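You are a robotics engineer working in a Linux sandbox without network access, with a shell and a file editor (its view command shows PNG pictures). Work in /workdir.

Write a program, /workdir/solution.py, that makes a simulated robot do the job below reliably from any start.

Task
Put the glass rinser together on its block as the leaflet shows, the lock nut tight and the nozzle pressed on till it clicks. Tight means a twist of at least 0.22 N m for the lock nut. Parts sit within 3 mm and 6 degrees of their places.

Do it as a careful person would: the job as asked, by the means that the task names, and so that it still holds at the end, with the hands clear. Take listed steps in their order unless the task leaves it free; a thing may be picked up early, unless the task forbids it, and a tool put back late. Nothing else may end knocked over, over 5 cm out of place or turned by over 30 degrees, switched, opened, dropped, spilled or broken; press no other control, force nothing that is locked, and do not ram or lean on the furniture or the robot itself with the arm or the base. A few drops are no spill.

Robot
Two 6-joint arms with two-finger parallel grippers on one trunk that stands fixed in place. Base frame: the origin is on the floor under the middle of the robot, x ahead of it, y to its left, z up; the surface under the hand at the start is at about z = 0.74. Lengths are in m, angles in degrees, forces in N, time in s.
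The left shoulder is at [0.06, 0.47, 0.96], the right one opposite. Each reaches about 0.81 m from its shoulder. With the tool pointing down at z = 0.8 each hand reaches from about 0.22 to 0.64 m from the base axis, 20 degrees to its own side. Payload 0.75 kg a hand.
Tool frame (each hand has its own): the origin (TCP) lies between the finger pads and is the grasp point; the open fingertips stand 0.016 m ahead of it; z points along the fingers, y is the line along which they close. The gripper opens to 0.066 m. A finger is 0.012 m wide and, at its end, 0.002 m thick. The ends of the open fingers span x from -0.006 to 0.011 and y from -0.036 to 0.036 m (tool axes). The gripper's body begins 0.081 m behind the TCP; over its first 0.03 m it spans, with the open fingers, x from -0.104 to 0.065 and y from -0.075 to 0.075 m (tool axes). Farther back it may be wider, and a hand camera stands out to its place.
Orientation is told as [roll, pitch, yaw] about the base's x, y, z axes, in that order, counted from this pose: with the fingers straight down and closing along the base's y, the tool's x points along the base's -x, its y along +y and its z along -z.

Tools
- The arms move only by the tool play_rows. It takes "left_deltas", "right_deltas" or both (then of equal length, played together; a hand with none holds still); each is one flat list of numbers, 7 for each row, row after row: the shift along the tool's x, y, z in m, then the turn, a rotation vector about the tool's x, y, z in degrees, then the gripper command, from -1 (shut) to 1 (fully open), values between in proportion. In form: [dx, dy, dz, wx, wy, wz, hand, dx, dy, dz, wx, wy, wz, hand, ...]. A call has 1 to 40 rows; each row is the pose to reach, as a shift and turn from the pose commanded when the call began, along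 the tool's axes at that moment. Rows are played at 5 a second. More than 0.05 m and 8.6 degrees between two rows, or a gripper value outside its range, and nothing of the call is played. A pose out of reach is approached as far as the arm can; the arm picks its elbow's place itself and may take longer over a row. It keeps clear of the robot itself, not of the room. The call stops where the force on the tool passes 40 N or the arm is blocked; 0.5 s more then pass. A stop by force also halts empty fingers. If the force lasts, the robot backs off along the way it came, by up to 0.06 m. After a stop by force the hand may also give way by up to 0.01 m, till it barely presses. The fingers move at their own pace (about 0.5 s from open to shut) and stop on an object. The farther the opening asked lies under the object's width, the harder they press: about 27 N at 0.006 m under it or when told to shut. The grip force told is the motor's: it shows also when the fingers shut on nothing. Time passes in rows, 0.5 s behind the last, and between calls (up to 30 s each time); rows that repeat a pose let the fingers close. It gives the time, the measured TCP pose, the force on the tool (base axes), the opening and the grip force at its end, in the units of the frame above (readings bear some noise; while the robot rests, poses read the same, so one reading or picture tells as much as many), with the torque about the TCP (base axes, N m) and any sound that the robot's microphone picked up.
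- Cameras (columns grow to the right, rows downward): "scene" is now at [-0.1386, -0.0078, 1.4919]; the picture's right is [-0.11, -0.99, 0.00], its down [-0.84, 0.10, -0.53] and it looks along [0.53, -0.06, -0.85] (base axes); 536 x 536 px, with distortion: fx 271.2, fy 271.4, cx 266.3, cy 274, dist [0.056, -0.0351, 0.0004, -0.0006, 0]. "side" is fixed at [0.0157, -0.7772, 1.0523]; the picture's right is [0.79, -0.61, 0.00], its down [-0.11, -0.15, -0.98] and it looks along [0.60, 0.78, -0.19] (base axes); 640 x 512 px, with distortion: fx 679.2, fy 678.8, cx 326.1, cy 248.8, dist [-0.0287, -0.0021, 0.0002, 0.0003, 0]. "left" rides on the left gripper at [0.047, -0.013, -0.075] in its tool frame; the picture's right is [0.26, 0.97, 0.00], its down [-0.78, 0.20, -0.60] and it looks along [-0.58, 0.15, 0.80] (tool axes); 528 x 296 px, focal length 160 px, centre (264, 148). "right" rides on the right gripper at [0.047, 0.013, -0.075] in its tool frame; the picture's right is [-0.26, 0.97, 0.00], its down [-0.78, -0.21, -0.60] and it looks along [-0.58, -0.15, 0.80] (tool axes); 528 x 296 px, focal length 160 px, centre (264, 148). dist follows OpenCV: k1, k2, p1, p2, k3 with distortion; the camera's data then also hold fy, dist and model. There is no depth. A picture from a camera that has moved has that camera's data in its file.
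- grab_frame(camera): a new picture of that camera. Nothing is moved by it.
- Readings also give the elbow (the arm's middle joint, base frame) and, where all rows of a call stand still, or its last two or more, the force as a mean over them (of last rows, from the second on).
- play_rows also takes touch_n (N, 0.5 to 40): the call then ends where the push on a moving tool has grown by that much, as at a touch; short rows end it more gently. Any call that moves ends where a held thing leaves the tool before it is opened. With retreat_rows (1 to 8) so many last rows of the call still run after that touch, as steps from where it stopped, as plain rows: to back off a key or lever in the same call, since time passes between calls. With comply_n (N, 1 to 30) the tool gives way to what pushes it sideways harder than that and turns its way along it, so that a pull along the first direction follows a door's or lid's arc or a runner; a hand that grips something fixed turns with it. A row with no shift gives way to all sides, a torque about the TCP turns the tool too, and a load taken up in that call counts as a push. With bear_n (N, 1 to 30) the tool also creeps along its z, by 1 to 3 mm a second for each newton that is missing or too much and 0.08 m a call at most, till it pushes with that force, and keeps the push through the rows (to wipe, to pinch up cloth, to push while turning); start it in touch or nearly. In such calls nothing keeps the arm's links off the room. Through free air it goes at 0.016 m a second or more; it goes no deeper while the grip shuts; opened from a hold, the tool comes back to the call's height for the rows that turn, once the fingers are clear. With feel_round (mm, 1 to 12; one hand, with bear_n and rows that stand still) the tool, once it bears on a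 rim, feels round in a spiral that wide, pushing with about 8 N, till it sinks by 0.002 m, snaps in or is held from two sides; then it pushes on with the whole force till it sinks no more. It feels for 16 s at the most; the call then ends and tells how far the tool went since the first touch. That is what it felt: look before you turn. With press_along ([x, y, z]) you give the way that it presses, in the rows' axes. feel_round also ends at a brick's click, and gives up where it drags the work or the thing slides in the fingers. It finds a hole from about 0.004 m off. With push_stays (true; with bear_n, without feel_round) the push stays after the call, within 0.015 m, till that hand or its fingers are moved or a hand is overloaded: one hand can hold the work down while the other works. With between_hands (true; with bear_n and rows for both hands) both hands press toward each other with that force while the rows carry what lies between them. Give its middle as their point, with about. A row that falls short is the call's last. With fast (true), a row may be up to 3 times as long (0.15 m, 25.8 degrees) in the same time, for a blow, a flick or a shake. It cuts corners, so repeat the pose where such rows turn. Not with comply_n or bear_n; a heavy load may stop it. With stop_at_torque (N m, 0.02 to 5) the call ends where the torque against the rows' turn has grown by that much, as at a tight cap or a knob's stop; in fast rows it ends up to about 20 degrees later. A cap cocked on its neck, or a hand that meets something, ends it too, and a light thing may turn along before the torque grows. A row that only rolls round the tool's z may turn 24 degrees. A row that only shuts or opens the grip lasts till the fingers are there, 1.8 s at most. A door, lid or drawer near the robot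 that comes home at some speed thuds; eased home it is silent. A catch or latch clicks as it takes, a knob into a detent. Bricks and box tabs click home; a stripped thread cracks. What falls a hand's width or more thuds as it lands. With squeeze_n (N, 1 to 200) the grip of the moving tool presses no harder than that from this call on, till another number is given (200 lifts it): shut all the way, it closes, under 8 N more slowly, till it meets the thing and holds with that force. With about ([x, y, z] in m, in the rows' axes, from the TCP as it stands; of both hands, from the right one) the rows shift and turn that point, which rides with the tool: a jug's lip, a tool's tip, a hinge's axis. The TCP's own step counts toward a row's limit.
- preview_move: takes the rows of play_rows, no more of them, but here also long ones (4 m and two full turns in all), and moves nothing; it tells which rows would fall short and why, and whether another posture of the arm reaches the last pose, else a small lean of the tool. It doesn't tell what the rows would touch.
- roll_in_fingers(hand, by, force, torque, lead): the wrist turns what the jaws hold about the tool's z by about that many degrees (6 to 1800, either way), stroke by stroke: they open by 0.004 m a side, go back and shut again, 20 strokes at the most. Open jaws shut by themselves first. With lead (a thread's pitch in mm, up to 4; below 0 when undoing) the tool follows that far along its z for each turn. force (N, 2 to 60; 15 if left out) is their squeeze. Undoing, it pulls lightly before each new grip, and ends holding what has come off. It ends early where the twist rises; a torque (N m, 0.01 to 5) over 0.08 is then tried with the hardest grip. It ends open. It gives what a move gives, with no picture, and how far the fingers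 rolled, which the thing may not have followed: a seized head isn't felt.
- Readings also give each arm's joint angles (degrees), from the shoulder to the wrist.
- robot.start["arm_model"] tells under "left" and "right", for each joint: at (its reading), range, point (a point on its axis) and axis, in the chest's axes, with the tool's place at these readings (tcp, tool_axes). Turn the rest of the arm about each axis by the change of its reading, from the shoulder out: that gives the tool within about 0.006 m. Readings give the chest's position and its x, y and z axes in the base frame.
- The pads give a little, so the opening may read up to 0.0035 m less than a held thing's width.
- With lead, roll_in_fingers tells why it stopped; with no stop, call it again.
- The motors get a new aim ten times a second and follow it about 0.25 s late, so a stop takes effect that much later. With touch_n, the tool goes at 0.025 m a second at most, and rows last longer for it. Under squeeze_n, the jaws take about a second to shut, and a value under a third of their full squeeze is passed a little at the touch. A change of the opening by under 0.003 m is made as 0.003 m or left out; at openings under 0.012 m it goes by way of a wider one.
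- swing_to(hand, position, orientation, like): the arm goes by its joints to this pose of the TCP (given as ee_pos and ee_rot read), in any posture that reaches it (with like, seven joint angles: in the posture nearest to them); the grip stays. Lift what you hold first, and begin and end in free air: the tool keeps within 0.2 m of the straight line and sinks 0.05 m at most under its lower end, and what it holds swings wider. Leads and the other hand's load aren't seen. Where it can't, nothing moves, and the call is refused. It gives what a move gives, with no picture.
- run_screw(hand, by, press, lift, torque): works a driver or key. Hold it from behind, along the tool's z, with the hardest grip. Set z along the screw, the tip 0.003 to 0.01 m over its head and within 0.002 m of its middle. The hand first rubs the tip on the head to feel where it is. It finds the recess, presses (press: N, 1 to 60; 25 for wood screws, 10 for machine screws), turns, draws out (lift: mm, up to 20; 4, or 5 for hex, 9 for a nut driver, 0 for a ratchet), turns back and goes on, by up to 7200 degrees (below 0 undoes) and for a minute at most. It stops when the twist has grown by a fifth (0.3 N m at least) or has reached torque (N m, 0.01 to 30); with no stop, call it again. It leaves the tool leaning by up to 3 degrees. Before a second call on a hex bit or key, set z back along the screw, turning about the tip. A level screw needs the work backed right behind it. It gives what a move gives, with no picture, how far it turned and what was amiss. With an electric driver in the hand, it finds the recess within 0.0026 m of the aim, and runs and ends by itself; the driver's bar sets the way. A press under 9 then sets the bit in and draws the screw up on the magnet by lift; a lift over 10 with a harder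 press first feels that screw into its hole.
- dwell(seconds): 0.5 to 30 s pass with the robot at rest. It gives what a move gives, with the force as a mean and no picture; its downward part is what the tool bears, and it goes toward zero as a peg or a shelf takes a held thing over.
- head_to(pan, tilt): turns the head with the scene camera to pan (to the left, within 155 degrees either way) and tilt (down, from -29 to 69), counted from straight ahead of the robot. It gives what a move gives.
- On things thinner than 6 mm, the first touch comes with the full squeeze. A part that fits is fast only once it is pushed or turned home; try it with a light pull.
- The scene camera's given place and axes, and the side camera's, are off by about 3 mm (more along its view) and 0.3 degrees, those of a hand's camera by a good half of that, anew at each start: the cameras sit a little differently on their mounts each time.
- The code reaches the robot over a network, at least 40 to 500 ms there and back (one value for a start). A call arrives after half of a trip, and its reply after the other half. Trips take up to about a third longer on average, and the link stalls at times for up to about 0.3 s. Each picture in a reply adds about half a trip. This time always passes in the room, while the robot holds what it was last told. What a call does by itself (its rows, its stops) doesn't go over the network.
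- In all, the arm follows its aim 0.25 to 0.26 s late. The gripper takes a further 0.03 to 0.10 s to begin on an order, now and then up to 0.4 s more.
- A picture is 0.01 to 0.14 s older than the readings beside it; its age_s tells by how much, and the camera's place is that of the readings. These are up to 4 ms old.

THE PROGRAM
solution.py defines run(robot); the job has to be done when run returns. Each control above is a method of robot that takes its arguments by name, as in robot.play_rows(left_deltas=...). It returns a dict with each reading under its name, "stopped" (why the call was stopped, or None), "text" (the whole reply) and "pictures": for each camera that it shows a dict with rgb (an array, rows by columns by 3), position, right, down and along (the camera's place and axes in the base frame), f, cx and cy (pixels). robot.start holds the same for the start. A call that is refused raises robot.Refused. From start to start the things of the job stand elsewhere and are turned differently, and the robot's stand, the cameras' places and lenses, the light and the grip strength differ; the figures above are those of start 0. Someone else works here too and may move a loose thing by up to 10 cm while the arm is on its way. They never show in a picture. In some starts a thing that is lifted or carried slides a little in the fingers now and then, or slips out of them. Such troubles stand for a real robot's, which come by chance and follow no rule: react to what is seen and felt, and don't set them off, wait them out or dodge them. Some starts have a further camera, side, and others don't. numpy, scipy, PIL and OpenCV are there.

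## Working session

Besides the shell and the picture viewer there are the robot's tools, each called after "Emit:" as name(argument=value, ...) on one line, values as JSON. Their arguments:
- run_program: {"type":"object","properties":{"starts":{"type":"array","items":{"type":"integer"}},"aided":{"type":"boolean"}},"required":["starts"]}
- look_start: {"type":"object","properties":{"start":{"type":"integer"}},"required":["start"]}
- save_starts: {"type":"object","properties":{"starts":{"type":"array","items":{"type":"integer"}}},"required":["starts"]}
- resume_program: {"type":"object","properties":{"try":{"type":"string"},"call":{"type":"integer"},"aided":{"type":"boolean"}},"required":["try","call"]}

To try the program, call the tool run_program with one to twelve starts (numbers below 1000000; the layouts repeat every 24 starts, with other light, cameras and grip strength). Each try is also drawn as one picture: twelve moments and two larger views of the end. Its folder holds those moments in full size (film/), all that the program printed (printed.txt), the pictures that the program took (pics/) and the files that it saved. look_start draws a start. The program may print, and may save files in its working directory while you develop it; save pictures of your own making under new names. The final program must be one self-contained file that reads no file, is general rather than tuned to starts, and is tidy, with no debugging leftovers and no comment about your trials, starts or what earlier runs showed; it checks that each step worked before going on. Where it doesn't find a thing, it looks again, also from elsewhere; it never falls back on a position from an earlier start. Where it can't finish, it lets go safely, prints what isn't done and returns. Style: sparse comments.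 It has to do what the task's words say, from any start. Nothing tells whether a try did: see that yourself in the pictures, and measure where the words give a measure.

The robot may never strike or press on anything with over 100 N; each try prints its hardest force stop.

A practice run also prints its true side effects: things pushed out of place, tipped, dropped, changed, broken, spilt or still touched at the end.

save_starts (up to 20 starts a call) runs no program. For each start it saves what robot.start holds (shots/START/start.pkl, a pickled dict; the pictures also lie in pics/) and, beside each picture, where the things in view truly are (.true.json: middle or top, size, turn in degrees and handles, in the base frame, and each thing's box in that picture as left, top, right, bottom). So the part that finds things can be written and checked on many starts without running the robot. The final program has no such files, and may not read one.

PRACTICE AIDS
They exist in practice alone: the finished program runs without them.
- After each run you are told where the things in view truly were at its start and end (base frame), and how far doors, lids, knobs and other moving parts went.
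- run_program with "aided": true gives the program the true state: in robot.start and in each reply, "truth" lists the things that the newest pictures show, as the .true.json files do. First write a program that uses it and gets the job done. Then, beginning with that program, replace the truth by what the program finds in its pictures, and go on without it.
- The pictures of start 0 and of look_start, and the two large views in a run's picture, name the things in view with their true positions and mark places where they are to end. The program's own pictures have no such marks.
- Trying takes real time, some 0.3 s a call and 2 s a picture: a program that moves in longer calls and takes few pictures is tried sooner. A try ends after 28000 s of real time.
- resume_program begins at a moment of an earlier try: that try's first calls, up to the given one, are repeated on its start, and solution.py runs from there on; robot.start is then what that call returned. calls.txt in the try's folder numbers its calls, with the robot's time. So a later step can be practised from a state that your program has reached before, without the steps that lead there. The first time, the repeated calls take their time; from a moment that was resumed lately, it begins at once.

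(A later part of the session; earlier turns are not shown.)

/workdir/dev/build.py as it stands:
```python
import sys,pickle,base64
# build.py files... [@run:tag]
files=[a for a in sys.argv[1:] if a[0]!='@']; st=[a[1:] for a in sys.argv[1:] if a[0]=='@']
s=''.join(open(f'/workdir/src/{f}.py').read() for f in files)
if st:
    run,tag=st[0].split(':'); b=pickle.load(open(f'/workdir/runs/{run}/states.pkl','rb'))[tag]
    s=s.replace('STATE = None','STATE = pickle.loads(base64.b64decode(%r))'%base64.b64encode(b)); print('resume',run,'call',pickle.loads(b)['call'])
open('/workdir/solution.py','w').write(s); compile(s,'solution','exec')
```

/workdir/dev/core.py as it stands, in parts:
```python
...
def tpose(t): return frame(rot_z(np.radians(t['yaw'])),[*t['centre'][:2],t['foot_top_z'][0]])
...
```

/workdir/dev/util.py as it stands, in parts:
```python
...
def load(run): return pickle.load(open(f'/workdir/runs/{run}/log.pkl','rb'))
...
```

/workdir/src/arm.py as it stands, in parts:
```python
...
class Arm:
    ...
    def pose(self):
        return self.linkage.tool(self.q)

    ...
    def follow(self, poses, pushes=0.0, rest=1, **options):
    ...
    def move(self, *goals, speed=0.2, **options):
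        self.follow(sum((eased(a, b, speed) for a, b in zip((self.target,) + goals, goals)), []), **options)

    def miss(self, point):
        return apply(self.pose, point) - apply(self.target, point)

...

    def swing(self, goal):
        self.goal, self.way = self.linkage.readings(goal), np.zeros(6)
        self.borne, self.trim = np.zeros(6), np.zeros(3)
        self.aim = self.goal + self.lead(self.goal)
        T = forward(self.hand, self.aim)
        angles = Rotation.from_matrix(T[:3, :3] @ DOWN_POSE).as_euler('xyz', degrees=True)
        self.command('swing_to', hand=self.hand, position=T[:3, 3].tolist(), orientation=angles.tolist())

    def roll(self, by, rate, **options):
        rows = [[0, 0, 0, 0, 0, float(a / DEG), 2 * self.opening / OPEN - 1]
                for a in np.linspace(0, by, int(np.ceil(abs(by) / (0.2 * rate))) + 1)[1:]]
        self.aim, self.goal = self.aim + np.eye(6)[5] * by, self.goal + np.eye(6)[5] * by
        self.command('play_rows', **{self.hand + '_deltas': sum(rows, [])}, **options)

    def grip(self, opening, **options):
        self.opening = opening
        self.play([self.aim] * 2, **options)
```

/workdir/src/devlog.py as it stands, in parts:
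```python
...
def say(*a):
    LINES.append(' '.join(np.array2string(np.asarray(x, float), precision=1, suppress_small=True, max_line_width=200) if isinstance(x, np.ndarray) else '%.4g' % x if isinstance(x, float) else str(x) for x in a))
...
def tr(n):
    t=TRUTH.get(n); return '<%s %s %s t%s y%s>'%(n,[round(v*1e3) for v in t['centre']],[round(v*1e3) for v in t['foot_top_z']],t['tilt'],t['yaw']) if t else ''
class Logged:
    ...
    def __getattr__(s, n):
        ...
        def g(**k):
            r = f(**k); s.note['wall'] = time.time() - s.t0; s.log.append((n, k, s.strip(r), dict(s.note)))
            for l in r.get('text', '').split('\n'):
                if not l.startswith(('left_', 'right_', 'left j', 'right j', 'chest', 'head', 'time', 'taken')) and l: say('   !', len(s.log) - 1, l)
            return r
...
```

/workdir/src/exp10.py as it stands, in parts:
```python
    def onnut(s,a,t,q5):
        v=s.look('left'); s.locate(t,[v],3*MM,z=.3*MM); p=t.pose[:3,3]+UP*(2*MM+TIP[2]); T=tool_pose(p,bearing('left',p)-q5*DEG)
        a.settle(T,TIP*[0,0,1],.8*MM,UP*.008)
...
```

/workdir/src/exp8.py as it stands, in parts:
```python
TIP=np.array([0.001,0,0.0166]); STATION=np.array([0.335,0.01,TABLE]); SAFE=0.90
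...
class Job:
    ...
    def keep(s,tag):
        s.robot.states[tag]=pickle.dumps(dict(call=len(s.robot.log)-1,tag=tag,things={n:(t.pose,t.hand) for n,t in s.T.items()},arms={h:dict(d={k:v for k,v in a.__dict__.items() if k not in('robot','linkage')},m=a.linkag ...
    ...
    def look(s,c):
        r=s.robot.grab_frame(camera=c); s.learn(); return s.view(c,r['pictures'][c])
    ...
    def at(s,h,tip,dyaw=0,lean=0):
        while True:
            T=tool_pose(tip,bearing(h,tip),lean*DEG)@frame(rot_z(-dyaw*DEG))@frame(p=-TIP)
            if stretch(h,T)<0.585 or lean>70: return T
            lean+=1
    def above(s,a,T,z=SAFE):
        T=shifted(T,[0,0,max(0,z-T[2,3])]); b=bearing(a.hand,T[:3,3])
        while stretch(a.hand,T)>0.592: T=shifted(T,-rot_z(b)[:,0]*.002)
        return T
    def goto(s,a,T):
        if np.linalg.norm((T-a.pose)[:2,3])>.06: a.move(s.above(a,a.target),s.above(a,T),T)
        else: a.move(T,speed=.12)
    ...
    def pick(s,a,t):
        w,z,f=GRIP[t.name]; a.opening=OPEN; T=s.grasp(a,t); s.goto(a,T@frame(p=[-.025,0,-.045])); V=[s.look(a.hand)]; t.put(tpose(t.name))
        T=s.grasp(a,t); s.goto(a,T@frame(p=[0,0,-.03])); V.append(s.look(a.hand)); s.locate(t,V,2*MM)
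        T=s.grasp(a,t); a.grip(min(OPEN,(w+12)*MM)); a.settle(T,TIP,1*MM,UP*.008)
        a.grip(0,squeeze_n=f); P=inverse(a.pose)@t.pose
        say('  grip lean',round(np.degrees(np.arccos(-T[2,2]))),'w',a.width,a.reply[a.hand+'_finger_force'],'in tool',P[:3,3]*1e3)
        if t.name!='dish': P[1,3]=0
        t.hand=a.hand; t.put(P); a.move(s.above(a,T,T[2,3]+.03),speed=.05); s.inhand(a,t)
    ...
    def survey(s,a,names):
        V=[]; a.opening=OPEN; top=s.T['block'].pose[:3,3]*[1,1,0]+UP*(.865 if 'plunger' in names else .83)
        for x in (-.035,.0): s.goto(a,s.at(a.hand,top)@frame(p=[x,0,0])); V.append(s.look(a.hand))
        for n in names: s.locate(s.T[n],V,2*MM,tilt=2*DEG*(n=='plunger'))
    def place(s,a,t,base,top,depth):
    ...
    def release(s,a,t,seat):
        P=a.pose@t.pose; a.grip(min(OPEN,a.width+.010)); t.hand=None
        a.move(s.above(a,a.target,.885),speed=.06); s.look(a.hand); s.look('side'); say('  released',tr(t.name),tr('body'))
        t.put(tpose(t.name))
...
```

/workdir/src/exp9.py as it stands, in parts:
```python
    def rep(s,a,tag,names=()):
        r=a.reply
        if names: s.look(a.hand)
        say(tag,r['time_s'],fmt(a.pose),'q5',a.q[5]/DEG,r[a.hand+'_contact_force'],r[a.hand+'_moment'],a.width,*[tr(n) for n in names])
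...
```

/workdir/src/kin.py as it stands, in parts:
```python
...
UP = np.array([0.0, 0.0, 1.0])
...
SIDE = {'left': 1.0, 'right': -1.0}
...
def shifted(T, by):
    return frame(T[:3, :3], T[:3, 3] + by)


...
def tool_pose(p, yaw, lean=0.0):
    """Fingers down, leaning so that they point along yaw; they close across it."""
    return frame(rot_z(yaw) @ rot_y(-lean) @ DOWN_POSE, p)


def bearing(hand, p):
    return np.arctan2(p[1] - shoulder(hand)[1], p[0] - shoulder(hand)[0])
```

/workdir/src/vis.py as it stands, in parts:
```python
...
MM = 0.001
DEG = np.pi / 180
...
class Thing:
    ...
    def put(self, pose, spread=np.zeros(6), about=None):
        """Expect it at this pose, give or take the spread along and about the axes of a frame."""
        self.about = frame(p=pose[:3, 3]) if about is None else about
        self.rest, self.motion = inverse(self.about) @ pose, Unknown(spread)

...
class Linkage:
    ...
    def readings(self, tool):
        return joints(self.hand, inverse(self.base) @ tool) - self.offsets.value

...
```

View /workdir/dev/m.png

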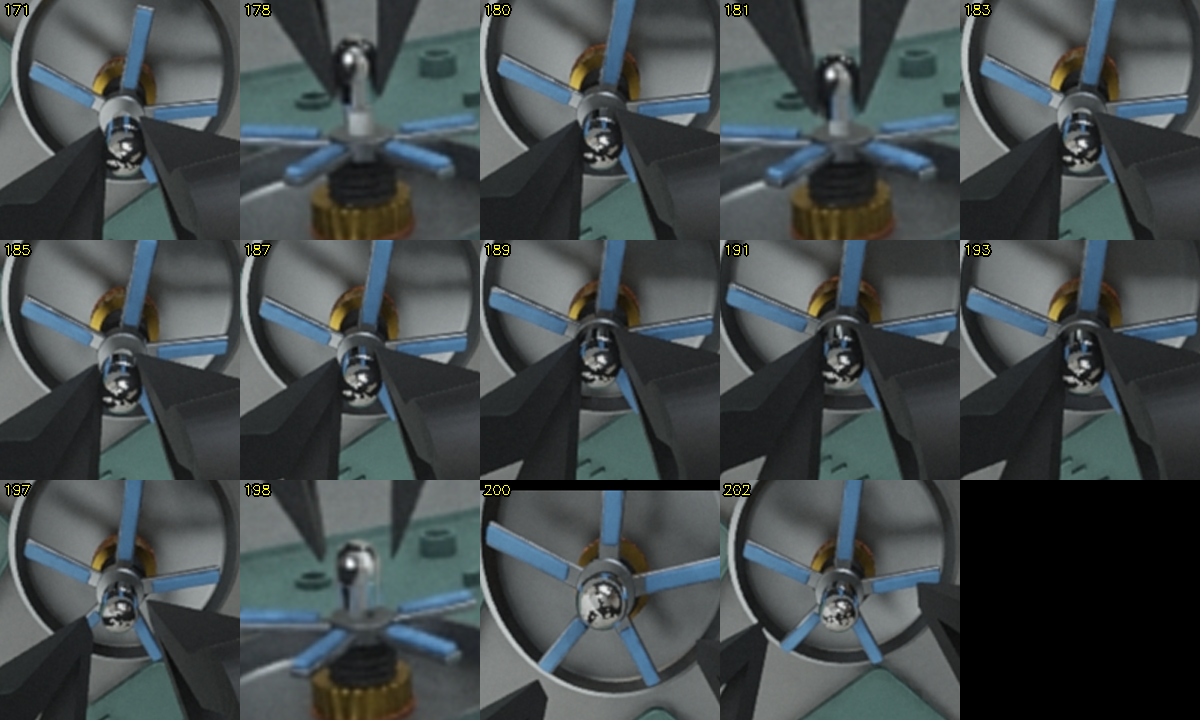

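View /workdir/runs/018_start1/film.png

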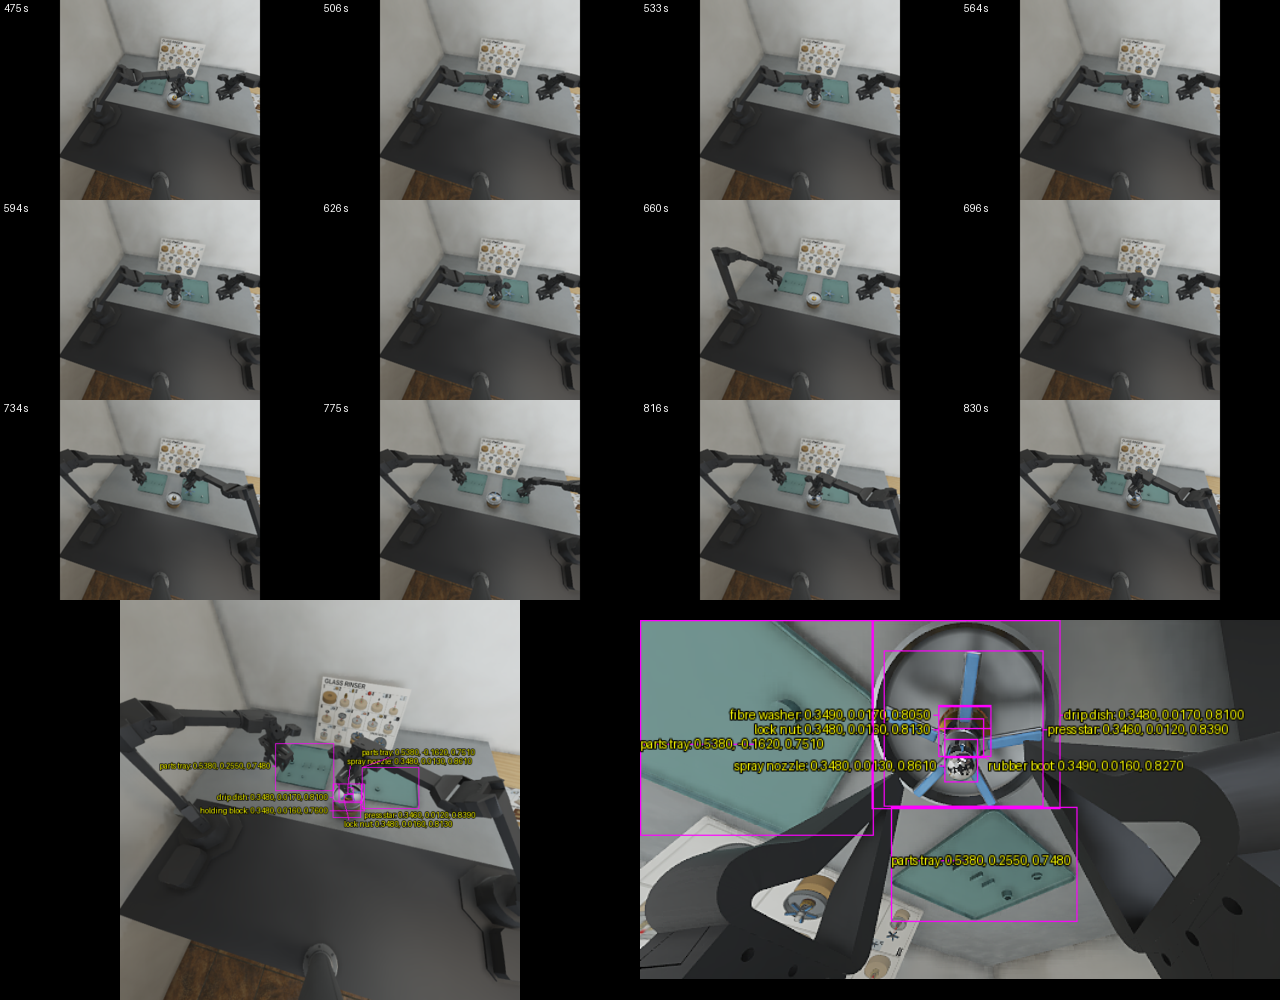

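View /workdir/dev/l.png

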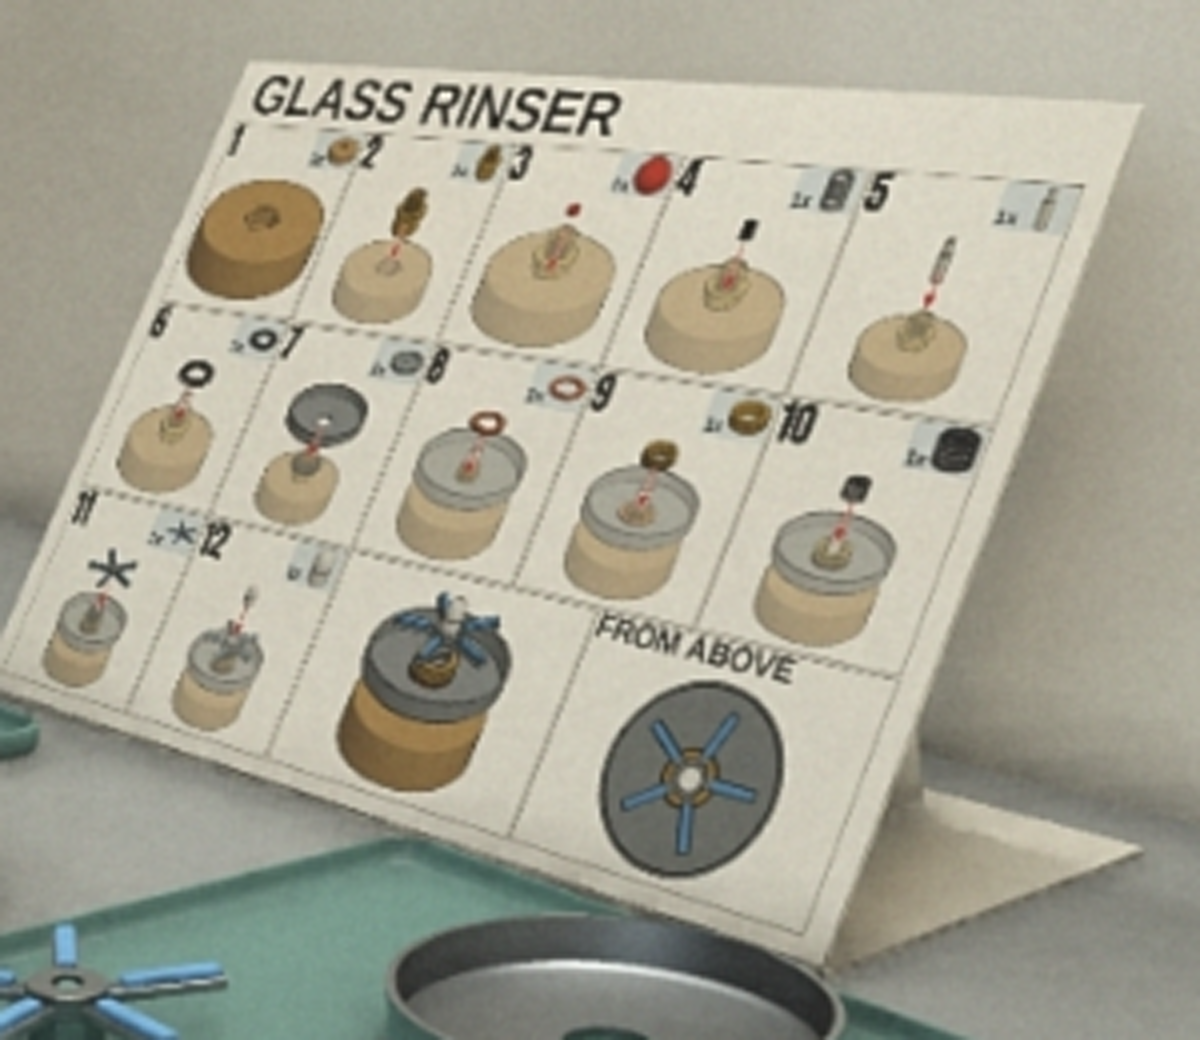

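```bash
cd /workdir; ls runs/004_start0/pics runs/005_start0/pics | head -80 | tr '\n' ' '; python3 -c "
import json
d=json.load(open('shots/1/pics/000_scene.true.json'))
print(d.keys())
for t in d['things']: print({k:v for k,v in t.items() if k not in ('box','centre','yaw','tilt','foot_top_z')})
"
```

```text
runs/004_start0/pics: 000_left.json 000_left.png 000_right.json 000_right.png 000_scene.json 000_scene.png 000_side.json 000_side.png 004_left.json 004_left.png 009_right.json 009_right.png 010_scene.json 010_scene.png 011_side.json 011_side.png  runs/005_start0/pics: 000_left.json 000_left.png 000_right.json 000_right.png 000_scene.json 000_scene.png 000_side.json 000_side.png 004_left.json 004_left.png 005_right.json 005_right.png 008_left.json 008_left.png 009_right.json 009_right.png 011_left.json 011_left.png 012_right.json 012_right.png 015_left.json 015_left.png 016_right.json 016_right.png 018_left.json 018_left.png 019_right.json 019_right.png 055_left.json 055_left.png 056_right.json 056_right.png 057_side.json 057_side.png 060_left.json 060_left.png 061_right.json 061_right.png 063_left.json 063_left.png 064_right.json 064_right.png 067_left.json 067_left.png 068_right.json 068_right.png 070_left.json 070_left.png 071_right.json 071_right.png 072_side.json 072_side.png 075_left.json 075_left.png 076_right.json 076_right.png 079_left.json 079_left.png 080_right.json 080_right.png 082_left.json dict_keys(['time_s', 'things'])
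{'name': 'holding block', 'size': [0.12, 0.12, 0.04]}
{'name': 'valve body', 'size': [0.04, 0.04, 0.05]}
{'name': 'valve ball', 'size': [0.012, 0.012, 0.012]}
{'name': 'valve spring', 'size': [0.012, 0.012, 0.018]}
{'name': 'plunger', 'size': [0.014, 0.014, 0.054]}
{'name': 'rubber seal', 'size': [0.05, 0.048, 0.004]}
{'name': 'drip dish', 'size': [0.127, 0.127, 0.02]}
{'name': 'fibre washer', 'size': [0.04, 0.038, 0.003]}
{'name': 'rubber boot', 'size': [0.027, 0.025, 0.016]}
{'name': 'press star', 'size': [0.089, 0.094, 0.008]}
{'name': 'lock nut', 'size': [0.038, 0.036, 0.012]}
{'name': 'spray nozzle', 'size': [0.017, 0.017, 0.024]}
{'name': 'parts tray', 'size': [0.25, 0.27, 0.023]}
{'name': 'parts tray', 'size': [0.25, 0.27, 0.016]}
```

```bash
cd /workdir/src; python3 - <<'E'
s=open('arm.py').read()
s=s.replace("""    def swing(self""","""    def press(self, *forces):
        \"\"\"Bear down with one force after the other, from the height that the tool has reached.\"\"\"
        here = shifted(self.target, UP * self.miss(np.zeros(3)))
        self.goal = self.linkage.readings(shifted(here, UP * 5 * MM))
        self.follow([here] * len(forces), forces)

    def swing(self""")
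open('arm.py','w').write(s)
E
cat > exp11.py <<'E'
    def go(s):
        L,R=s.arms.values(); last=a=L; t=s.T['nut']; s.look('left')
        p=t.pose[:3,3]+UP*(8*MM+TIP[2]); T=tool_pose(p,bearing('left',p)); a.move(T); a.roll(-100*DEG,100*DEG); s.onnut(a,t,-100)
        a.grip(0,squeeze_n=200); a.press(5,10,15); n=0
        for k in range(70):
            a.roll((4 if n==0 else 2)*DEG,10*DEG); m=a.reply['left_moment'][2]; n+=m>.2 or n>0
            if n: s.rep(a,'bit %d'%k,('nut','body','block')*(n%2==1))
            if n>10: break
        a.press(10,0,-5); a.grip(.05); s.rep(a,'open',('nut','body','block')); a.move(s.above(a,a.target))
        for a,n,base,top,depth in ((L,'boot','plunger',36,12),(R,'star','plunger',54,14),(R,'nozzle','plunger',54,4)):
            say(n,len(s.robot.log)); s.robot.note['tag']=n; s.keep(n)
            if a is not last: s.goto(last,s.at(last.hand,[.35,.3*SIDE[last.hand],.9])); last=a
            s.T['plunger'].put(tpose('plunger')); s.survey(a,['nut','plunger'])
            t=s.T[n]; s.pick(a,t); s.place(a,t,base,top,depth)
            if n=='nozzle':
                s.keep('press')
                for f in (2,4,6,8,10,13,16,20,24): a.press(f,f); s.rep(a,'press %d'%f,('nozzle','plunger','star'))
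                a.press(10,0,-5)
            s.release(a,t,.76)
        s.look('right'); say(tr('nozzle'),tr('plunger'),tr('star')); s.keep('end')
E
python3 ../dev/build.py kin vis shapes arm devlog exp8 exp9 exp10 exp11 @018_start1:boot
```

```text
resume 018_start1 call 82
```

Emit:
resume_program(try="018_start1", call=82, aided=true)

```text
start 1: the program ran to its end; ended at 597 s after 179 calls; force stops 1, the hardest at 45 N; side effects: none; picture: runs/019_start1/film.png
truly, at the start (base frame, m): holding block middle [0.511, 0.049, 0.76], turned -92.0 degrees; valve body middle [0.477, 0.183, 0.769], turned -56.0 degrees; valve ball middle [0.582, 0.268, 0.75], turned -23.0 degrees; valve spring middle [0.558, 0.424, 0.749], turned 87.0 degrees; plunger middle [0.423, 0.304, 0.771], turned 132.0 degrees; rubber seal middle [0.538, 0.257, 0.755], turned -90.0 degrees; drip dish middle [0.594, -0.199, 0.754], turned -88.0 degrees; fibre washer middle [0.538, 0.179, 0.754], turned -90.0 degrees; rubber boot middle [0.396, 0.396, 0.748], turned 135.0 degrees; press star middle [0.47, -0.113, 0.76], turned -88.0 degrees; lock nut middle [0.579, 0.339, 0.75], turned -144.0 degrees; spray nozzle middle [0.465, -0.225, 0.756], turned -88.0 degrees; parts tray middle [0.538, -0.162, 0.751], turned -88.0 degrees; parts tray middle [0.538, 0.255, 0.748], turned -90.0 degrees
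truly, at the end (base frame, m): holding block middle [0.351, 0.013, 0.76], turned -85.0 degrees; valve body middle [0.352, 0.013, 0.791], turned -88.0 degrees; valve spring middle [0.558, 0.424, 0.749], turned 87.0 degrees; plunger middle [0.423, 0.303, 0.771], turned 129.0 degrees; rubber seal middle [0.538, 0.257, 0.755], turned -90.0 degrees; drip dish middle [0.595, -0.2, 0.754], turned -88.0 degrees; fibre washer middle [0.538, 0.179, 0.754], turned -90.0 degrees; rubber boot middle [0.423, 0.304, 0.752], turned 125.0 degrees; press star middle [0.47, -0.114, 0.76], turned -91.0 degrees; lock nut middle [0.579, 0.339, 0.75], turned -144.0 degrees; spray nozzle middle [0.29, 0.082, 0.752], turned -47.0 degrees; parts tray middle [0.538, 0.255, 0.748], turned -90.0 degrees; parts tray middle [0.538, -0.162, 0.751], turned -88.0 degrees
```

```bash
cd /workdir; head -3 runs/018_start1/calls.txt; tail -1 runs/018_start1/calls.txt; cat runs/019_start1/dev.txt | sed 's/  */ /g' | cut -c1-270 | grep -v settle | grep -v "in hand" | grep -v located
```

```text
1 1.6 s swing_to
2 1.9 s grab_frame
3 3.9 s swing_to
498 829.7 s grab_frame
 ! 2 stops so far: 1, the hardest at 45 N
 ! 2 stopped in row 6 (left hand): the force on the tool passed its limit at 45 N (the readings are from after the stop); the commanded pose is now the measured one
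 ! 3 stops so far: 1, the hardest at 45 N
 ! 5 stops so far: 1, the hardest at 45 N
 ! 6 stops so far: 1, the hardest at 45 N
 ! 7 stops so far: 1, the hardest at 45 N
 ! 8 stops so far: 1, the hardest at 45 N
 ! 9 stops so far: 1, the hardest at 45 N
 ! 10 stops so far: 1, the hardest at 45 N
 ! 11 stops so far: 1, the hardest at 45 N
 ! 12 stops so far: 1, the hardest at 45 N
bit 1 160.4 [349.9 13.4 823.8] tilt [-0.1 0.6] q5 -92.24 [1.2, -2.3, 16.9] [0.05, -0.01, 0.24] 0.0244 <nut [579, 339, 750] [744, 756] t0 y-144.0> <body [350, 14, 791] [766, 816] t0 y-88.0> <block [350, 14, 760] [740, 780] t0 y-85.0>
 ! 14 stops so far: 1, the hardest at 45 N
bit 2 161.8 [349.9 13.6 823.4] tilt [-0.2 0.5] q5 -90.41 [2.9, -3.6, 16.2] [0.03, -0.03, 0.23] 0.0244
 ! 15 stops so far: 1, the hardest at 45 N
bit 3 162.8 [350. 13.6 822.9] tilt [-0.1 0.6] q5 -88.24 [1.4, -2.7, 16.3] [0.02, -0.05, 0.22] 0.0244 <nut [579, 339, 750] [744, 756] t0 y-144.0> <body [350, 14, 791] [766, 816] t0 y-88.0> <block [350, 14, 760] [740, 780] t0 y-85.0>
 ! 17 stops so far: 1, the hardest at 45 N
bit 4 164.2 [350. 13.6 822.6] tilt [-0.1 0.6] q5 -86.37 [2.2, -3.7, 14.8] [0.02, -0.01, 0.18] 0.0244
 ! 18 stops so far: 1, the hardest at 45 N
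bit 5 165.3 [350. 13.7 822.1] tilt [-0.2 0.6] q5 -84.13 [1.8, -3.9, 15.7] [0.02, -0.02, 0.19] 0.0244 <nut [579, 339, 750] [744, 756] t0 y-144.0> <body [350, 14, 791] [766, 816] t0 y-88.0> <block [350, 14, 760] [740, 780] t0 y-85.0>
 ! 20 stops so far: 1, the hardest at 45 N
bit 6 166.7 [350. 13.8 821.8] tilt [-0.1 0.7] q5 -82.36 [2.5, -4.2, 13.3] [-0.04, -0.02, 0.15] 0.0244
 ! 21 stops so far: 1, the hardest at 45 N
bit 7 167.7 [350.1 13.9 821.3] tilt [-0.1 0.7] q5 -80.07 [-0.2, 0.3, 14.8] [-0.18, -0.11, 0.11] 0.0241 <nut [579, 339, 750] [744, 756] t0 y-144.0> <body [350, 14, 791] [766, 816] t0 y-88.0> <block [350, 14, 760] [740, 780] t0 y-85.0>
 ! 23 stops so far: 1, the hardest at 45 N
bit 8 169.1 [349.9 13.9 820.8] tilt [-0.1 0.8] q5 -77.83 [-0.2, 0.1, 13.6] [-0.15, -0.1, 0.01] 0.0238
 ! 24 stops so far: 1, the hardest at 45 N
bit 9 170.1 [349.9 13.6 820.6] tilt [-0.2 0.7] q5 -76.22 [1.8, -3.7, 13.4] [-0.14, -0.07, 0.1] 0.0238 <nut [579, 339, 750] [744, 756] t0 y-144.0> <body [350, 14, 791] [766, 816] t0 y-88.0> <block [350, 14, 760] [740, 780] t0 y-85.0>
 ! 26 stops so far: 1, the hardest at 45 N
bit 10 171.5 [349.9 13.5 820.1] tilt [-0. 0.5] q5 -74.37 [4.7, -6.3, 14.0] [0.02, -0.02, 0.17] 0.0238
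 ! 27 stops so far: 1, the hardest at 45 N
bit 11 172.5 [349.7 13.9 820.2] tilt [0. 0.5] q5 -72.38 [2.3, -2.9, 10.9] [-0.13, -0.08, 0.32] 0.0238 <nut [579, 339, 750] [744, 756] t0 y-144.0> <body [350, 14, 791] [766, 816] t0 y-88.0> <block [350, 14, 760] [740, 780] t0 y-85.0>
 ! 29 stops so far: 1, the hardest at 45 N
 ! 30 stops so far: 1, the hardest at 45 N
open 176 [350. 12.8 820.3] tilt [-0.1 0.2] q5 -71.9 [1.8, -2.0, 0.1] [0.05, 0.03, 0.05] 0.0496 <nut [579, 339, 750] [744, 756] t0 y-144.0> <body [350, 14, 791] [766, 816] t0 y-88.0> <block [350, 14, 760] [740, 780] t0 y-85.0>
 ! 32 stops so far: 1, the hardest at 45 N
boot 33
STATE boot 32
 ! 33 stops so far: 1, the hardest at 45 N
 ! 35 stops so far: 1, the hardest at 45 N
 ! 37 stops so far: 1, the hardest at 45 N
 ! 39 stops so far: 1, the hardest at 45 N
 ! 41 stops so far: 1, the hardest at 45 N
 ! 42 stops so far: 1, the hardest at 45 N
 ! 43 stops so far: 1, the hardest at 45 N
 ! 44 stops so far: 1, the hardest at 45 N
 ! 45 stops so far: 1, the hardest at 45 N
 ! 46 stops so far: 1, the hardest at 45 N
 ! 47 stops so far: 1, the hardest at 45 N
 grip lean 0 w 0.0241 3.5 in tool [ 0.1 1.2 20.8]
 ! 48 stops so far: 1, the hardest at 45 N
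 ! 50 stops so far: 1, the hardest at 45 N
 ! 52 stops so far: 1, the hardest at 45 N
STATE boot_over 53
 ! 54 stops so far: 1, the hardest at 45 N
 ! 55 stops so far: 1, the hardest at 45 N
 ! 56 stops so far: 1, the hardest at 45 N
 ! 57 stops so far: 1, the hardest at 45 N
 ! 59 stops so far: 1, the hardest at 45 N
 down -4 [ 0.9 -0.2 -1.3] [0.2, 0.5, 6.3]
 ! 62 stops so far: 1, the hardest at 45 N
 down -12 [ 6.8 -2.1 -8. ] [0.8, 1.0, 2.0]
 ! 65 stops so far: 1, the hardest at 45 N
 ! 66 stops so far: 1, the hardest at 45 N
 released <boot [423, 304, 752] [744, 760] t0 y125.0> <body [350, 14, 791] [766, 816] t0 y-88.0>
star 69
STATE star 68
 ! 69 stops so far: 1, the hardest at 45 N
 ! 70 stops so far: 1, the hardest at 45 N
 ! 72 stops so far: 1, the hardest at 45 N
 ! 74 stops so far: 1, the hardest at 45 N
 ! 76 stops so far: 1, the hardest at 45 N
 ! 78 stops so far: 1, the hardest at 45 N
 ! 79 stops so far: 1, the hardest at 45 N
 ! 80 stops so far: 1, the hardest at 45 N
 ! 81 stops so far: 1, the hardest at 45 N
 ! 82 stops so far: 1, the hardest at 45 N
 ! 83 stops so far: 1, the hardest at 45 N
 ! 84 stops so far: 1, the hardest at 45 N
 ! 85 stops so far: 1, the hardest at 45 N
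 grip lean 0 w 0 25 in tool [24.7 -8.9 8.2]
 ! 86 stops so far: 1, the hardest at 45 N
 ! 88 stops so far: 1, the hardest at 45 N
 ! 90 stops so far: 1, the hardest at 45 N
STATE star_over 91
 ! 92 stops so far: 1, the hardest at 45 N
 ! 93 stops so far: 1, the hardest at 45 N
 ! 94 stops so far: 1, the hardest at 45 N
 ! 95 stops so far: 1, the hardest at 45 N
 ! 96 stops so far: 1, the hardest at 45 N
 ! 97 stops so far: 1, the hardest at 45 N
 ! 98 stops so far: 1, the hardest at 45 N
 ! 99 stops so far: 1, the hardest at 45 N
 ! 100 stops so far: 1, the hardest at 45 N
 ! 101 stops so far: 1, the hardest at 45 N
 ! 102 stops so far: 1, the hardest at 45 N
 ! 103 stops so far: 1, the hardest at 45 N
 ! 105 stops so far: 1, the hardest at 45 N
 ! 106 stops so far: 1, the hardest at 45 N
 down -4 [-129.9 -231.4 -10.4] [-1.4, -3.9, 0.4]
 ! 109 stops so far: 1, the hardest at 45 N
 ! 110 stops so far: 1, the hardest at 45 N
 down -14 [-124.7 -222.1 -20.5] [0.8, 1.1, 0.4]
 ! 113 stops so far: 1, the hardest at 45 N
 ! 114 stops so far: 1, the hardest at 45 N
 released <star [470, -114, 760] [756, 764] t0 y-91.0> <body [350, 14, 791] [766, 816] t0 y-88.0>
nozzle 117
STATE nozzle 116
 ! 117 stops so far: 1, the hardest at 45 N
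 ! 119 stops so far: 1, the hardest at 45 N
 ! 121 stops so far: 1, the hardest at 45 N
 ! 123 stops so far: 1, the hardest at 45 N
 ! 125 stops so far: 1, the hardest at 45 N
 ! 126 stops so far: 1, the hardest at 45 N
 ! 127 stops so far: 1, the hardest at 45 N
 ! 128 stops so far: 1, the hardest at 45 N
 ! 129 stops so far: 1, the hardest at 45 N
 ! 130 stops so far: 1, the hardest at 45 N
 ! 131 stops so far: 1, the hardest at 45 N
 ! 132 stops so far: 1, the hardest at 45 N
 grip lean 0 w 0.0151 25.2 in tool [-0.8 -3.3 17.4]
 ! 133 stops so far: 1, the hardest at 45 N
 ! 135 stops so far: 1, the hardest at 45 N
 ! 137 stops so far: 1, the hardest at 45 N
STATE nozzle_over 138
 ! 139 stops so far: 1, the hardest at 45 N
 ! 140 stops so far: 1, the hardest at 45 N
 ! 141 stops so far: 1, the hardest at 45 N
 ! 142 stops so far: 1, the hardest at 45 N
 ! 143 stops so far: 1, the hardest at 45 N
 ! 144 stops so far: 1, the hardest at 45 N
 ! 145 stops so far: 1, the hardest at 45 N
 ! 146 stops so far: 1, the hardest at 45 N
 ! 147 stops so far: 1, the hardest at 45 N
 ! 148 stops so far: 1, the hardest at 45 N
 ! 149 stops so far: 1, the hardest at 45 N
 ! 150 stops so far: 1, the hardest at 45 N
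 ! 152 stops so far: 1, the hardest at 45 N
 ! 153 stops so far: 1, the hardest at 45 N
 down -4 [-120.6 -227.5 -13.3] [-0.7, -1.6, 0.6]
STATE press 155
 ! 156 stops so far: 1, the hardest at 45 N
press 2 572.9 [301.2 73.3 801. ] tilt [-1.2 2.1] q5 2.226 [1.9, 4.6, 0.5] [-0.08, 0.01, -0.04] 0.0151 <nozzle [301, 76, 795] [783, 808] t2 y-49.0> <plunger [423, 303, 771] [744, 798] t0 y129.0> <star [470, -114, 760] [756, 764] t0 y-91.0>
 ! 158 stops so far: 1, the hardest at 45 N
press 4 574.7 [299.8 70.1 795.3] tilt [-1.7 1.2] q5 2.203 [0.4, 3.0, 0.8] [-0.07, 0.06, -0.02] 0.0151 <nozzle [300, 72, 789] [777, 802] t2 y-49.0> <plunger [423, 303, 771] [744, 798] t0 y129.0> <star [470, -114, 760] [756, 764] t0 y-91.0>
 ! 160 stops so far: 1, the hardest at 45 N
press 6 576.5 [300.1 70.6 795.9] tilt [-1.6 1.3] q5 2.198 [-0.1, 0.3, -1.7] [-0.06, 0.06, -0.05] 0.0151 <nozzle [300, 73, 790] [778, 803] t2 y-49.0> <plunger [423, 303, 771] [744, 798] t0 y129.0> <star [470, -114, 760] [756, 764] t0 y-91.0>
 ! 162 stops so far: 1, the hardest at 45 N
press 8 578.4 [300.3 70.8 795. ] tilt [-1.6 1.3] q5 2.189 [1.3, 1.9, 0.0] [-0.07, -0.01, -0.07] 0.0151 <nozzle [300, 73, 789] [777, 802] t2 y-49.0> <plunger [423, 303, 771] [744, 798] t0 y129.0> <star [470, -114, 760] [756, 764] t0 y-91.0>
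 ! 164 stops so far: 1, the hardest at 45 N
press 10 580.2 [299.6 69.4 793.7] tilt [-1.8 0.9] q5 2.189 [-3.9, -9.9, 0.8] [0.04, -0.09, -0.04] 0.0151 <nozzle [300, 72, 788] [776, 801] t2 y-49.0> <plunger [423, 303, 771] [744, 798] t0 y129.0> <star [470, -114, 760] [756, 764] t0 y-91.0>
 ! 166 stops so far: 1, the hardest at 45 N
press 13 582 [299.4 69.4 791. ] tilt [-1.8 1. ] q5 2.152 [-0.6, -0.5, 1.1] [-0.04, -0.03, -0.06] 0.0151 <nozzle [299, 72, 785] [773, 798] t2 y-49.0> <plunger [423, 303, 771] [744, 798] t0 y129.0> <star [470, -114, 760] [756, 764] t0 y-91.0>
 ! 168 stops so far: 1, the hardest at 45 N
press 16 583.8 [299. 68.5 783.9] tilt [-2. 0.7] q5 1.937 [-4.2, -7.6, 3.1] [0.0, -0.05, -0.01] 0.0151 <nozzle [299, 71, 778] [765, 791] t2 y-49.0> <plunger [423, 303, 771] [744, 798] t0 y129.0> <star [470, -114, 760] [756, 764] t0 y-91.0>
 ! 170 stops so far: 1, the hardest at 45 N
press 20 585.6 [283.1 69.6 758.4] tilt [-3.2 -0.9] q5 1.855 [-3.2, -0.1, 8.7] [-0.13, -0.08, 0.0] 0.0151 <nozzle [283, 72, 753] [740, 765] t3 y-47.0> <plunger [423, 303, 771] [744, 798] t0 y129.0> <star [470, -114, 760] [756, 764] t0 y-91.0>
 ! 172 stops so far: 1, the hardest at 45 N
press 24 587.6 [283.8 71.2 757.5] tilt [-2.9 -0.4] q5 1.948 [-6.1, -7.1, 34.8] [-0.38, 0.03, -0.1] 0.0151 <nozzle [283, 73, 752] [740, 765] t2 y-47.0> <plunger [423, 303, 771] [744, 798] t0 y129.0> <star [470, -114, 760] [756, 764] t0 y-91.0>
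 ! 174 stops so far: 1, the hardest at 45 N
 ! 175 stops so far: 1, the hardest at 45 N
 ! 176 stops so far: 1, the hardest at 45 N
 released <nozzle [290, 82, 752] [740, 764] t0 y-47.0> <body [352, 13, 791] [766, 816] t0 y-88.0>
<nozzle [290, 82, 752] [740, 764] t0 y-47.0> <plunger [423, 303, 771] [744, 798] t0 y129.0> <star [470, -114, 760] [756, 764] t0 y-91.0>
STATE end 179
wall 376 sim 595.8
```

```bash
cd /workdir/src; sed -i "s/'time', 'taken'))/'time', 'taken', 'stops so'))/" devlog.py; python3 - <<'E'
s=open('../dev/build.py').read()
s=s.replace("pickle.loads(b)['call'])","pickle.loads(b)['call']+len(open(f'/workdir/runs/{run}/calls.txt').readlines())-len(pickle.load(open(f'/workdir/runs/{run}/log.pkl','rb')))+1)")
open('../dev/build.py','w').write(s)
E
python3 ../dev/build.py kin vis shapes arm devlog exp8 exp9 exp10 exp11 @018_start1:boot
```

```text
resume 018_start1 call 378
```

Emit:
resume_program(try="018_start1", call=378, aided=true)

```text
start 1: the program ran to its end; ended at 871 s after 157 calls; force stops 0; side effects: none; picture: runs/020_start1/film.png
truly, at the start (base frame, m): holding block middle [0.511, 0.049, 0.76], turned -92.0 degrees; valve body middle [0.477, 0.183, 0.769], turned -56.0 degrees; valve ball middle [0.582, 0.268, 0.75], turned -23.0 degrees; valve spring middle [0.558, 0.424, 0.749], turned 87.0 degrees; plunger middle [0.423, 0.304, 0.771], turned 132.0 degrees; rubber seal middle [0.538, 0.257, 0.755], turned -90.0 degrees; drip dish middle [0.594, -0.199, 0.754], turned -88.0 degrees; fibre washer middle [0.538, 0.179, 0.754], turned -90.0 degrees; rubber boot middle [0.396, 0.396, 0.748], turned 135.0 degrees; press star middle [0.47, -0.113, 0.76], turned -88.0 degrees; lock nut middle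 [0.579, 0.339, 0.75], turned -144.0 degrees; spray nozzle middle [0.465, -0.225, 0.756], turned -88.0 degrees; parts tray middle [0.538, -0.162, 0.751], turned -88.0 degrees; parts tray middle [0.538, 0.255, 0.748], turned -90.0 degrees
truly, at the end (base frame, m): holding block middle [0.348, 0.017, 0.76], turned -88.0 degrees; plunger middle [0.347, 0.016, 0.827], turned 90.0 degrees; drip dish middle [0.348, 0.017, 0.81], turned -62.0 degrees; fibre washer middle [0.348, 0.017, 0.805], turned 125.0 degrees; rubber boot middle [0.347, 0.016, 0.827], turned 90.0 degrees; press star middle [0.344, 0.012, 0.839], turned -144.0 degrees; lock nut middle [0.348, 0.016, 0.813], turned 150.0 degrees; spray nozzle middle [0.346, 0.014, 0.856], turned -58.0 degrees; parts tray middle [0.538, 0.255, 0.748], turned -90.0 degrees; parts tray middle [0.538, -0.162, 0.751], turned -88.0 degrees
```

```bash
cd /workdir; cat runs/020_start1/dev.txt | sed 's/  */ /g' | cut -c1-270 | grep -v settle | grep -v "in hand" | grep -v located | head -60
```

```text
bit 4 672.3 [347.6 16.6 824.2] tilt [0.1 0.2] q5 -80.44 [3.0, -5.2, 16.9] [0.1, -0.02, 0.23] 0.0354 <nut [348, 16, 813] [807, 819] t0 y165.0> <body [348, 16, 791] [766, 816] t0 y-91.0> <block [348, 16, 760] [740, 780] t0 y-88.0>
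bit 5 673.8 [347.5 16.8 824.1] tilt [0.2 0.2] q5 -78.86 [-1.3, 0.9, 15.3] [-0.13, -0.1, 0.3] 0.0354
bit 6 674.8 [347.5 16.7 824. ] tilt [0.2 0.2] q5 -76.88 [0.3, 1.1, 15.0] [-0.1, -0.12, 0.32] 0.0354 <nut [348, 16, 813] [807, 819] t0 y162.0> <body [348, 16, 791] [766, 816] t0 y-91.0> <block [348, 16, 760] [740, 780] t0 y-88.0>
bit 7 676.2 [347.5 16.7 823.9] tilt [0.2 0.3] q5 -75.22 [-1.1, 1.3, 15.4] [-0.13, -0.08, 0.34] 0.0354
bit 8 677.2 [347.7 16.5 823.6] tilt [0.2 0.2] q5 -72.99 [3.2, -5.2, 15.6] [0.12, 0.0, 0.38] 0.0354 <nut [348, 17, 813] [807, 819] t0 y159.0> <body [348, 17, 791] [766, 816] t0 y-91.0> <block [348, 17, 760] [740, 780] t0 y-88.0>
bit 9 678.6 [347.6 16.7 823.5] tilt [0.1 0.3] q5 -71.25 [-0.3, -0.5, 14.8] [-0.12, -0.13, 0.48] 0.0354
bit 10 679.6 [347.7 16.6 823.3] tilt [0.1 0.2] q5 -69.22 [3.8, -5.1, 14.9] [0.13, 0.0, 0.48] 0.0354 <nut [348, 17, 813] [807, 819] t0 y157.0> <body [348, 17, 791] [766, 816] t0 y-91.0> <block [348, 17, 760] [740, 780] t0 y-88.0>
bit 11 681.1 [347.6 16.6 823.3] tilt [0.1 0.3] q5 -67.26 [0.3, 1.2, 13.6] [-0.22, -0.16, 0.39] 0.0354
bit 12 682.1 [347.7 16.6 823.2] tilt [0.1 0.2] q5 -65.25 [3.3, -5.6, 16.1] [0.17, -0.01, 0.41] 0.0354 <nut [348, 17, 813] [807, 819] t0 y153.0> <body [348, 17, 791] [766, 816] t0 y-91.0> <block [348, 17, 760] [740, 780] t0 y-88.0>
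bit 13 683.5 [347.7 16.6 823.2] tilt [0.1 0.2] q5 -63.14 [3.3, -5.1, 16.5] [0.16, -0.01, 0.47] 0.0354
bit 14 684.6 [347.6 16.6 823.2] tilt [0.1 0.2] q5 -61.44 [-0.9, 0.6, 14.5] [-0.23, -0.13, 0.52] 0.0354 <nut [348, 17, 813] [807, 819] t0 y149.0> <body [348, 17, 791] [766, 816] t0 y-92.0> <block [348, 17, 760] [740, 780] t0 y-88.0>
open 688 [347.5 16.5 823.7] tilt [-0. 0.1] q5 -60.32 [-2.5, 1.9, -0.3] [0.04, 0.01, 0.01] 0.0502 <nut [348, 17, 813] [807, 819] t0 y149.0> <body [348, 17, 791] [766, 816] t0 y-91.0> <block [348, 17, 760] [740, 780] t0 y-88.0>
boot 36
STATE boot 35
 grip lean 0 w 0.0235 4.2 in tool [ 0.5 -0.5 22.5]
STATE boot_over 52
 down -4 [-1. 0.2 -2.3] [-1.7, 3.8, 3.5]
 down -12 [ 0.4 -1.4 -10.5] [4.3, -6.7, -0.5]
 released <boot [349, 16, 827] [819, 835] t0 y88.0> <body [348, 17, 791] [766, 816] t0 y-91.0>
star 70
STATE star 69
 grip lean 0 w 0.007 25.7 in tool [25.2 -0.3 14.2]
STATE star_over 90
 down -4 [ -0.4 -1.1 -10.6] [-2.4, -3.0, 0.8]
 down -14 [ -1.5 -0.6 -17.3] [-2.6, -5.1, 4.1]
 released <star [346, 12, 839] [832, 847] t3 y-145.0> <body [348, 17, 791] [766, 816] t0 y-91.0>
nozzle 107
STATE nozzle 106
 grip lean 0 w 0.0151 25.2 in tool [ 0.4 2.1 17.2]
STATE nozzle_over 126
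 down -4 [ 1.1 0.9 -0.8] [1.2, 1.7, 4.9]
STATE press 133
press 2 849.3 [349.4 10.4 866.8] tilt [0.9 1.6] q5 4.456 [2.2, 5.4, 7.0] [-0.08, 0.07, 0.02] 0.0151 <nozzle [350, 13, 861] [849, 874] t2 y-58.0> <plunger [349, 15, 827] [799, 854] t5 y88.0> <star [347, 12, 840] [832, 847] t4 y-146.0>
press 4 851.1 [349.4 10.4 866.3] tilt [1. 1.7] q5 4.468 [1.2, 2.8, 9.0] [0.0, 0.03, -0.02] 0.0151 <nozzle [350, 13, 861] [848, 874] t2 y-58.0> <plunger [349, 15, 827] [799, 854] t5 y89.0> <star [347, 12, 840] [832, 847] t4 y-146.0>
press 6 853 [349.3 10.1 865.8] tilt [0.9 1.5] q5 4.446 [0.8, 0.5, 9.8] [0.09, -0.02, -0.04] 0.0151 <nozzle [350, 13, 860] [848, 873] t2 y-58.0> <plunger [349, 15, 827] [799, 854] t6 y89.0> <star [347, 11, 839] [832, 847] t4 y-145.0>
press 8 854.8 [349.4 10.2 865.5] tilt [0.9 1.6] q5 4.452 [1.5, 2.3, 11.1] [-0.05, 0.06, 0.0] 0.0151 <nozzle [350, 13, 860] [848, 873] t2 y-58.0> <plunger [349, 15, 827] [799, 854] t6 y89.0> <star [347, 11, 839] [832, 847] t4 y-145.0>
press 10 856.6 [348.8 9.7 864.7] tilt [0.8 1.6] q5 4.42 [-1.2, -0.8, 12.5] [0.1, -0.03, -0.01] 0.0151 <nozzle [349, 12, 860] [847, 872] t2 y-58.0> <plunger [349, 15, 827] [799, 854] t6 y89.0> <star [346, 11, 839] [831, 848] t4 y-145.0>
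 ! 144 heard: snap
press 13 858.4 [346.9 9.3 858.7] tilt [0.2 1. ] q5 4.465 [-2.2, -2.8, 11.6] [0.14, -0.05, -0.03] 0.0151 <nozzle [347, 11, 854] [841, 866] t2 y-57.0> <plunger [348, 14, 824] [797, 852] t6 y91.0> <star [345, 10, 837] [831, 844] t2 y-143.0>
press 16 860.2 [347.4 9.8 858.1] tilt [0.5 1.4] q5 4.489 [0.6, 2.4, 19.5] [-0.03, 0.15, -0.02] 0.0151 <nozzle [348, 12, 853] [840, 866] t2 y-57.0> <plunger [348, 15, 823] [796, 851] t6 y91.0> <star [345, 11, 837] [831, 842] t2 y-143.0>
press 20 862.1 [347.5 10. 857.8] tilt [0.6 1.6] q5 4.447 [2.9, 4.8, 24.5] [-0.2, 0.16, -0.05] 0.0151 <nozzle [348, 12, 853] [840, 865] t2 y-57.0> <plunger [348, 15, 823] [796, 851] t5 y91.0> <star [345, 11, 836] [831, 842] t1 y-143.0>
press 24 864 [347.2 9.5 857.8] tilt [0.5 1.4] q5 4.434 [-2.3, -3.5, 23.0] [0.09, 0.0, -0.06] 0.0151 <nozzle [347, 12, 853] [840, 865] t2 y-57.0> <plunger [348, 14, 823] [796, 851] t6 y91.0> <star [345, 11, 836] [831, 842] t2 y-143.0>
 released <nozzle [346, 14, 856] [844, 869] t3 y-58.0> <body [348, 17, 791] [766, 816] t0 y-91.0>
<nozzle [346, 14, 856] [844, 869] t3 y-58.0> <plunger [347, 16, 827] [799, 854] t3 y90.0> <star [344, 12, 839] [832, 847] t3 y-144.0>
STATE end 157
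wall 325 sim 869.2
```

```bash
cd /workdir/src; cat > exp12.py <<'E'
    def go(s):
        a=s.arms['right']; t=s.T['nozzle']; s.look('right')
        for f in (2,4,6,8,10,13,16,20,24): a.press(f,f); s.rep(a,'press %d'%f,('nozzle','plunger'))
        a.press(10,0,-5); s.release(a,t,.76); say(tr('nozzle'),tr('plunger'),tr('star'))
E
python3 ../dev/build.py kin vis shapes arm devlog exp8 exp9 exp10 exp12 @018_start1:press
```

```text
resume 018_start1 call 477
```

Emit:
resume_program(try="018_start1", call=477, aided=true)

```text
start 1: the program ran to its end; ended at 830 s after 24 calls; force stops 0; side effects: none; picture: runs/021_start1/film.png
truly, at the start (base frame, m): holding block middle [0.511, 0.049, 0.76], turned -92.0 degrees; valve body middle [0.477, 0.183, 0.769], turned -56.0 degrees; valve ball middle [0.582, 0.268, 0.75], turned -23.0 degrees; valve spring middle [0.558, 0.424, 0.749], turned 87.0 degrees; plunger middle [0.423, 0.304, 0.771], turned 132.0 degrees; rubber seal middle [0.538, 0.257, 0.755], turned -90.0 degrees; drip dish middle [0.594, -0.199, 0.754], turned -88.0 degrees; fibre washer middle [0.538, 0.179, 0.754], turned -90.0 degrees; rubber boot middle [0.396, 0.396, 0.748], turned 135.0 degrees; press star middle [0.47, -0.113, 0.76], turned -88.0 degrees; lock nut middle [0.579, 0.339, 0.75], turned -144.0 degrees; spray nozzle middle [0.465, -0.225, 0.756], turned -88.0 degrees; parts tray middle [0.538, -0.162, 0.751], turned -88.0 degrees; parts tray middle [0.538, 0.255, 0.748], turned -90.0 degrees
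truly, at the end (base frame, m): holding block middle [0.348, 0.016, 0.76], turned -88.0 degrees; valve body middle [0.348, 0.016, 0.791], turned -90.0 degrees; plunger middle [0.349, 0.016, 0.827], turned 92.0 degrees; drip dish middle [0.348, 0.017, 0.81], turned -58.0 degrees; fibre washer middle [0.349, 0.017, 0.805], turned 131.0 degrees; rubber boot middle [0.349, 0.016, 0.827], turned 90.0 degrees; press star middle [0.347, 0.013, 0.84], turned -140.0 degrees; lock nut middle [0.348, 0.016, 0.813], turned -178.0 degrees; spray nozzle middle [0.349, 0.015, 0.856], turned -56.0 degrees; parts tray middle [0.538, 0.255, 0.748], turned -90.0 degrees; parts tray middle [0.538, -0.162, 0.751], turned -88.0 degrees
```

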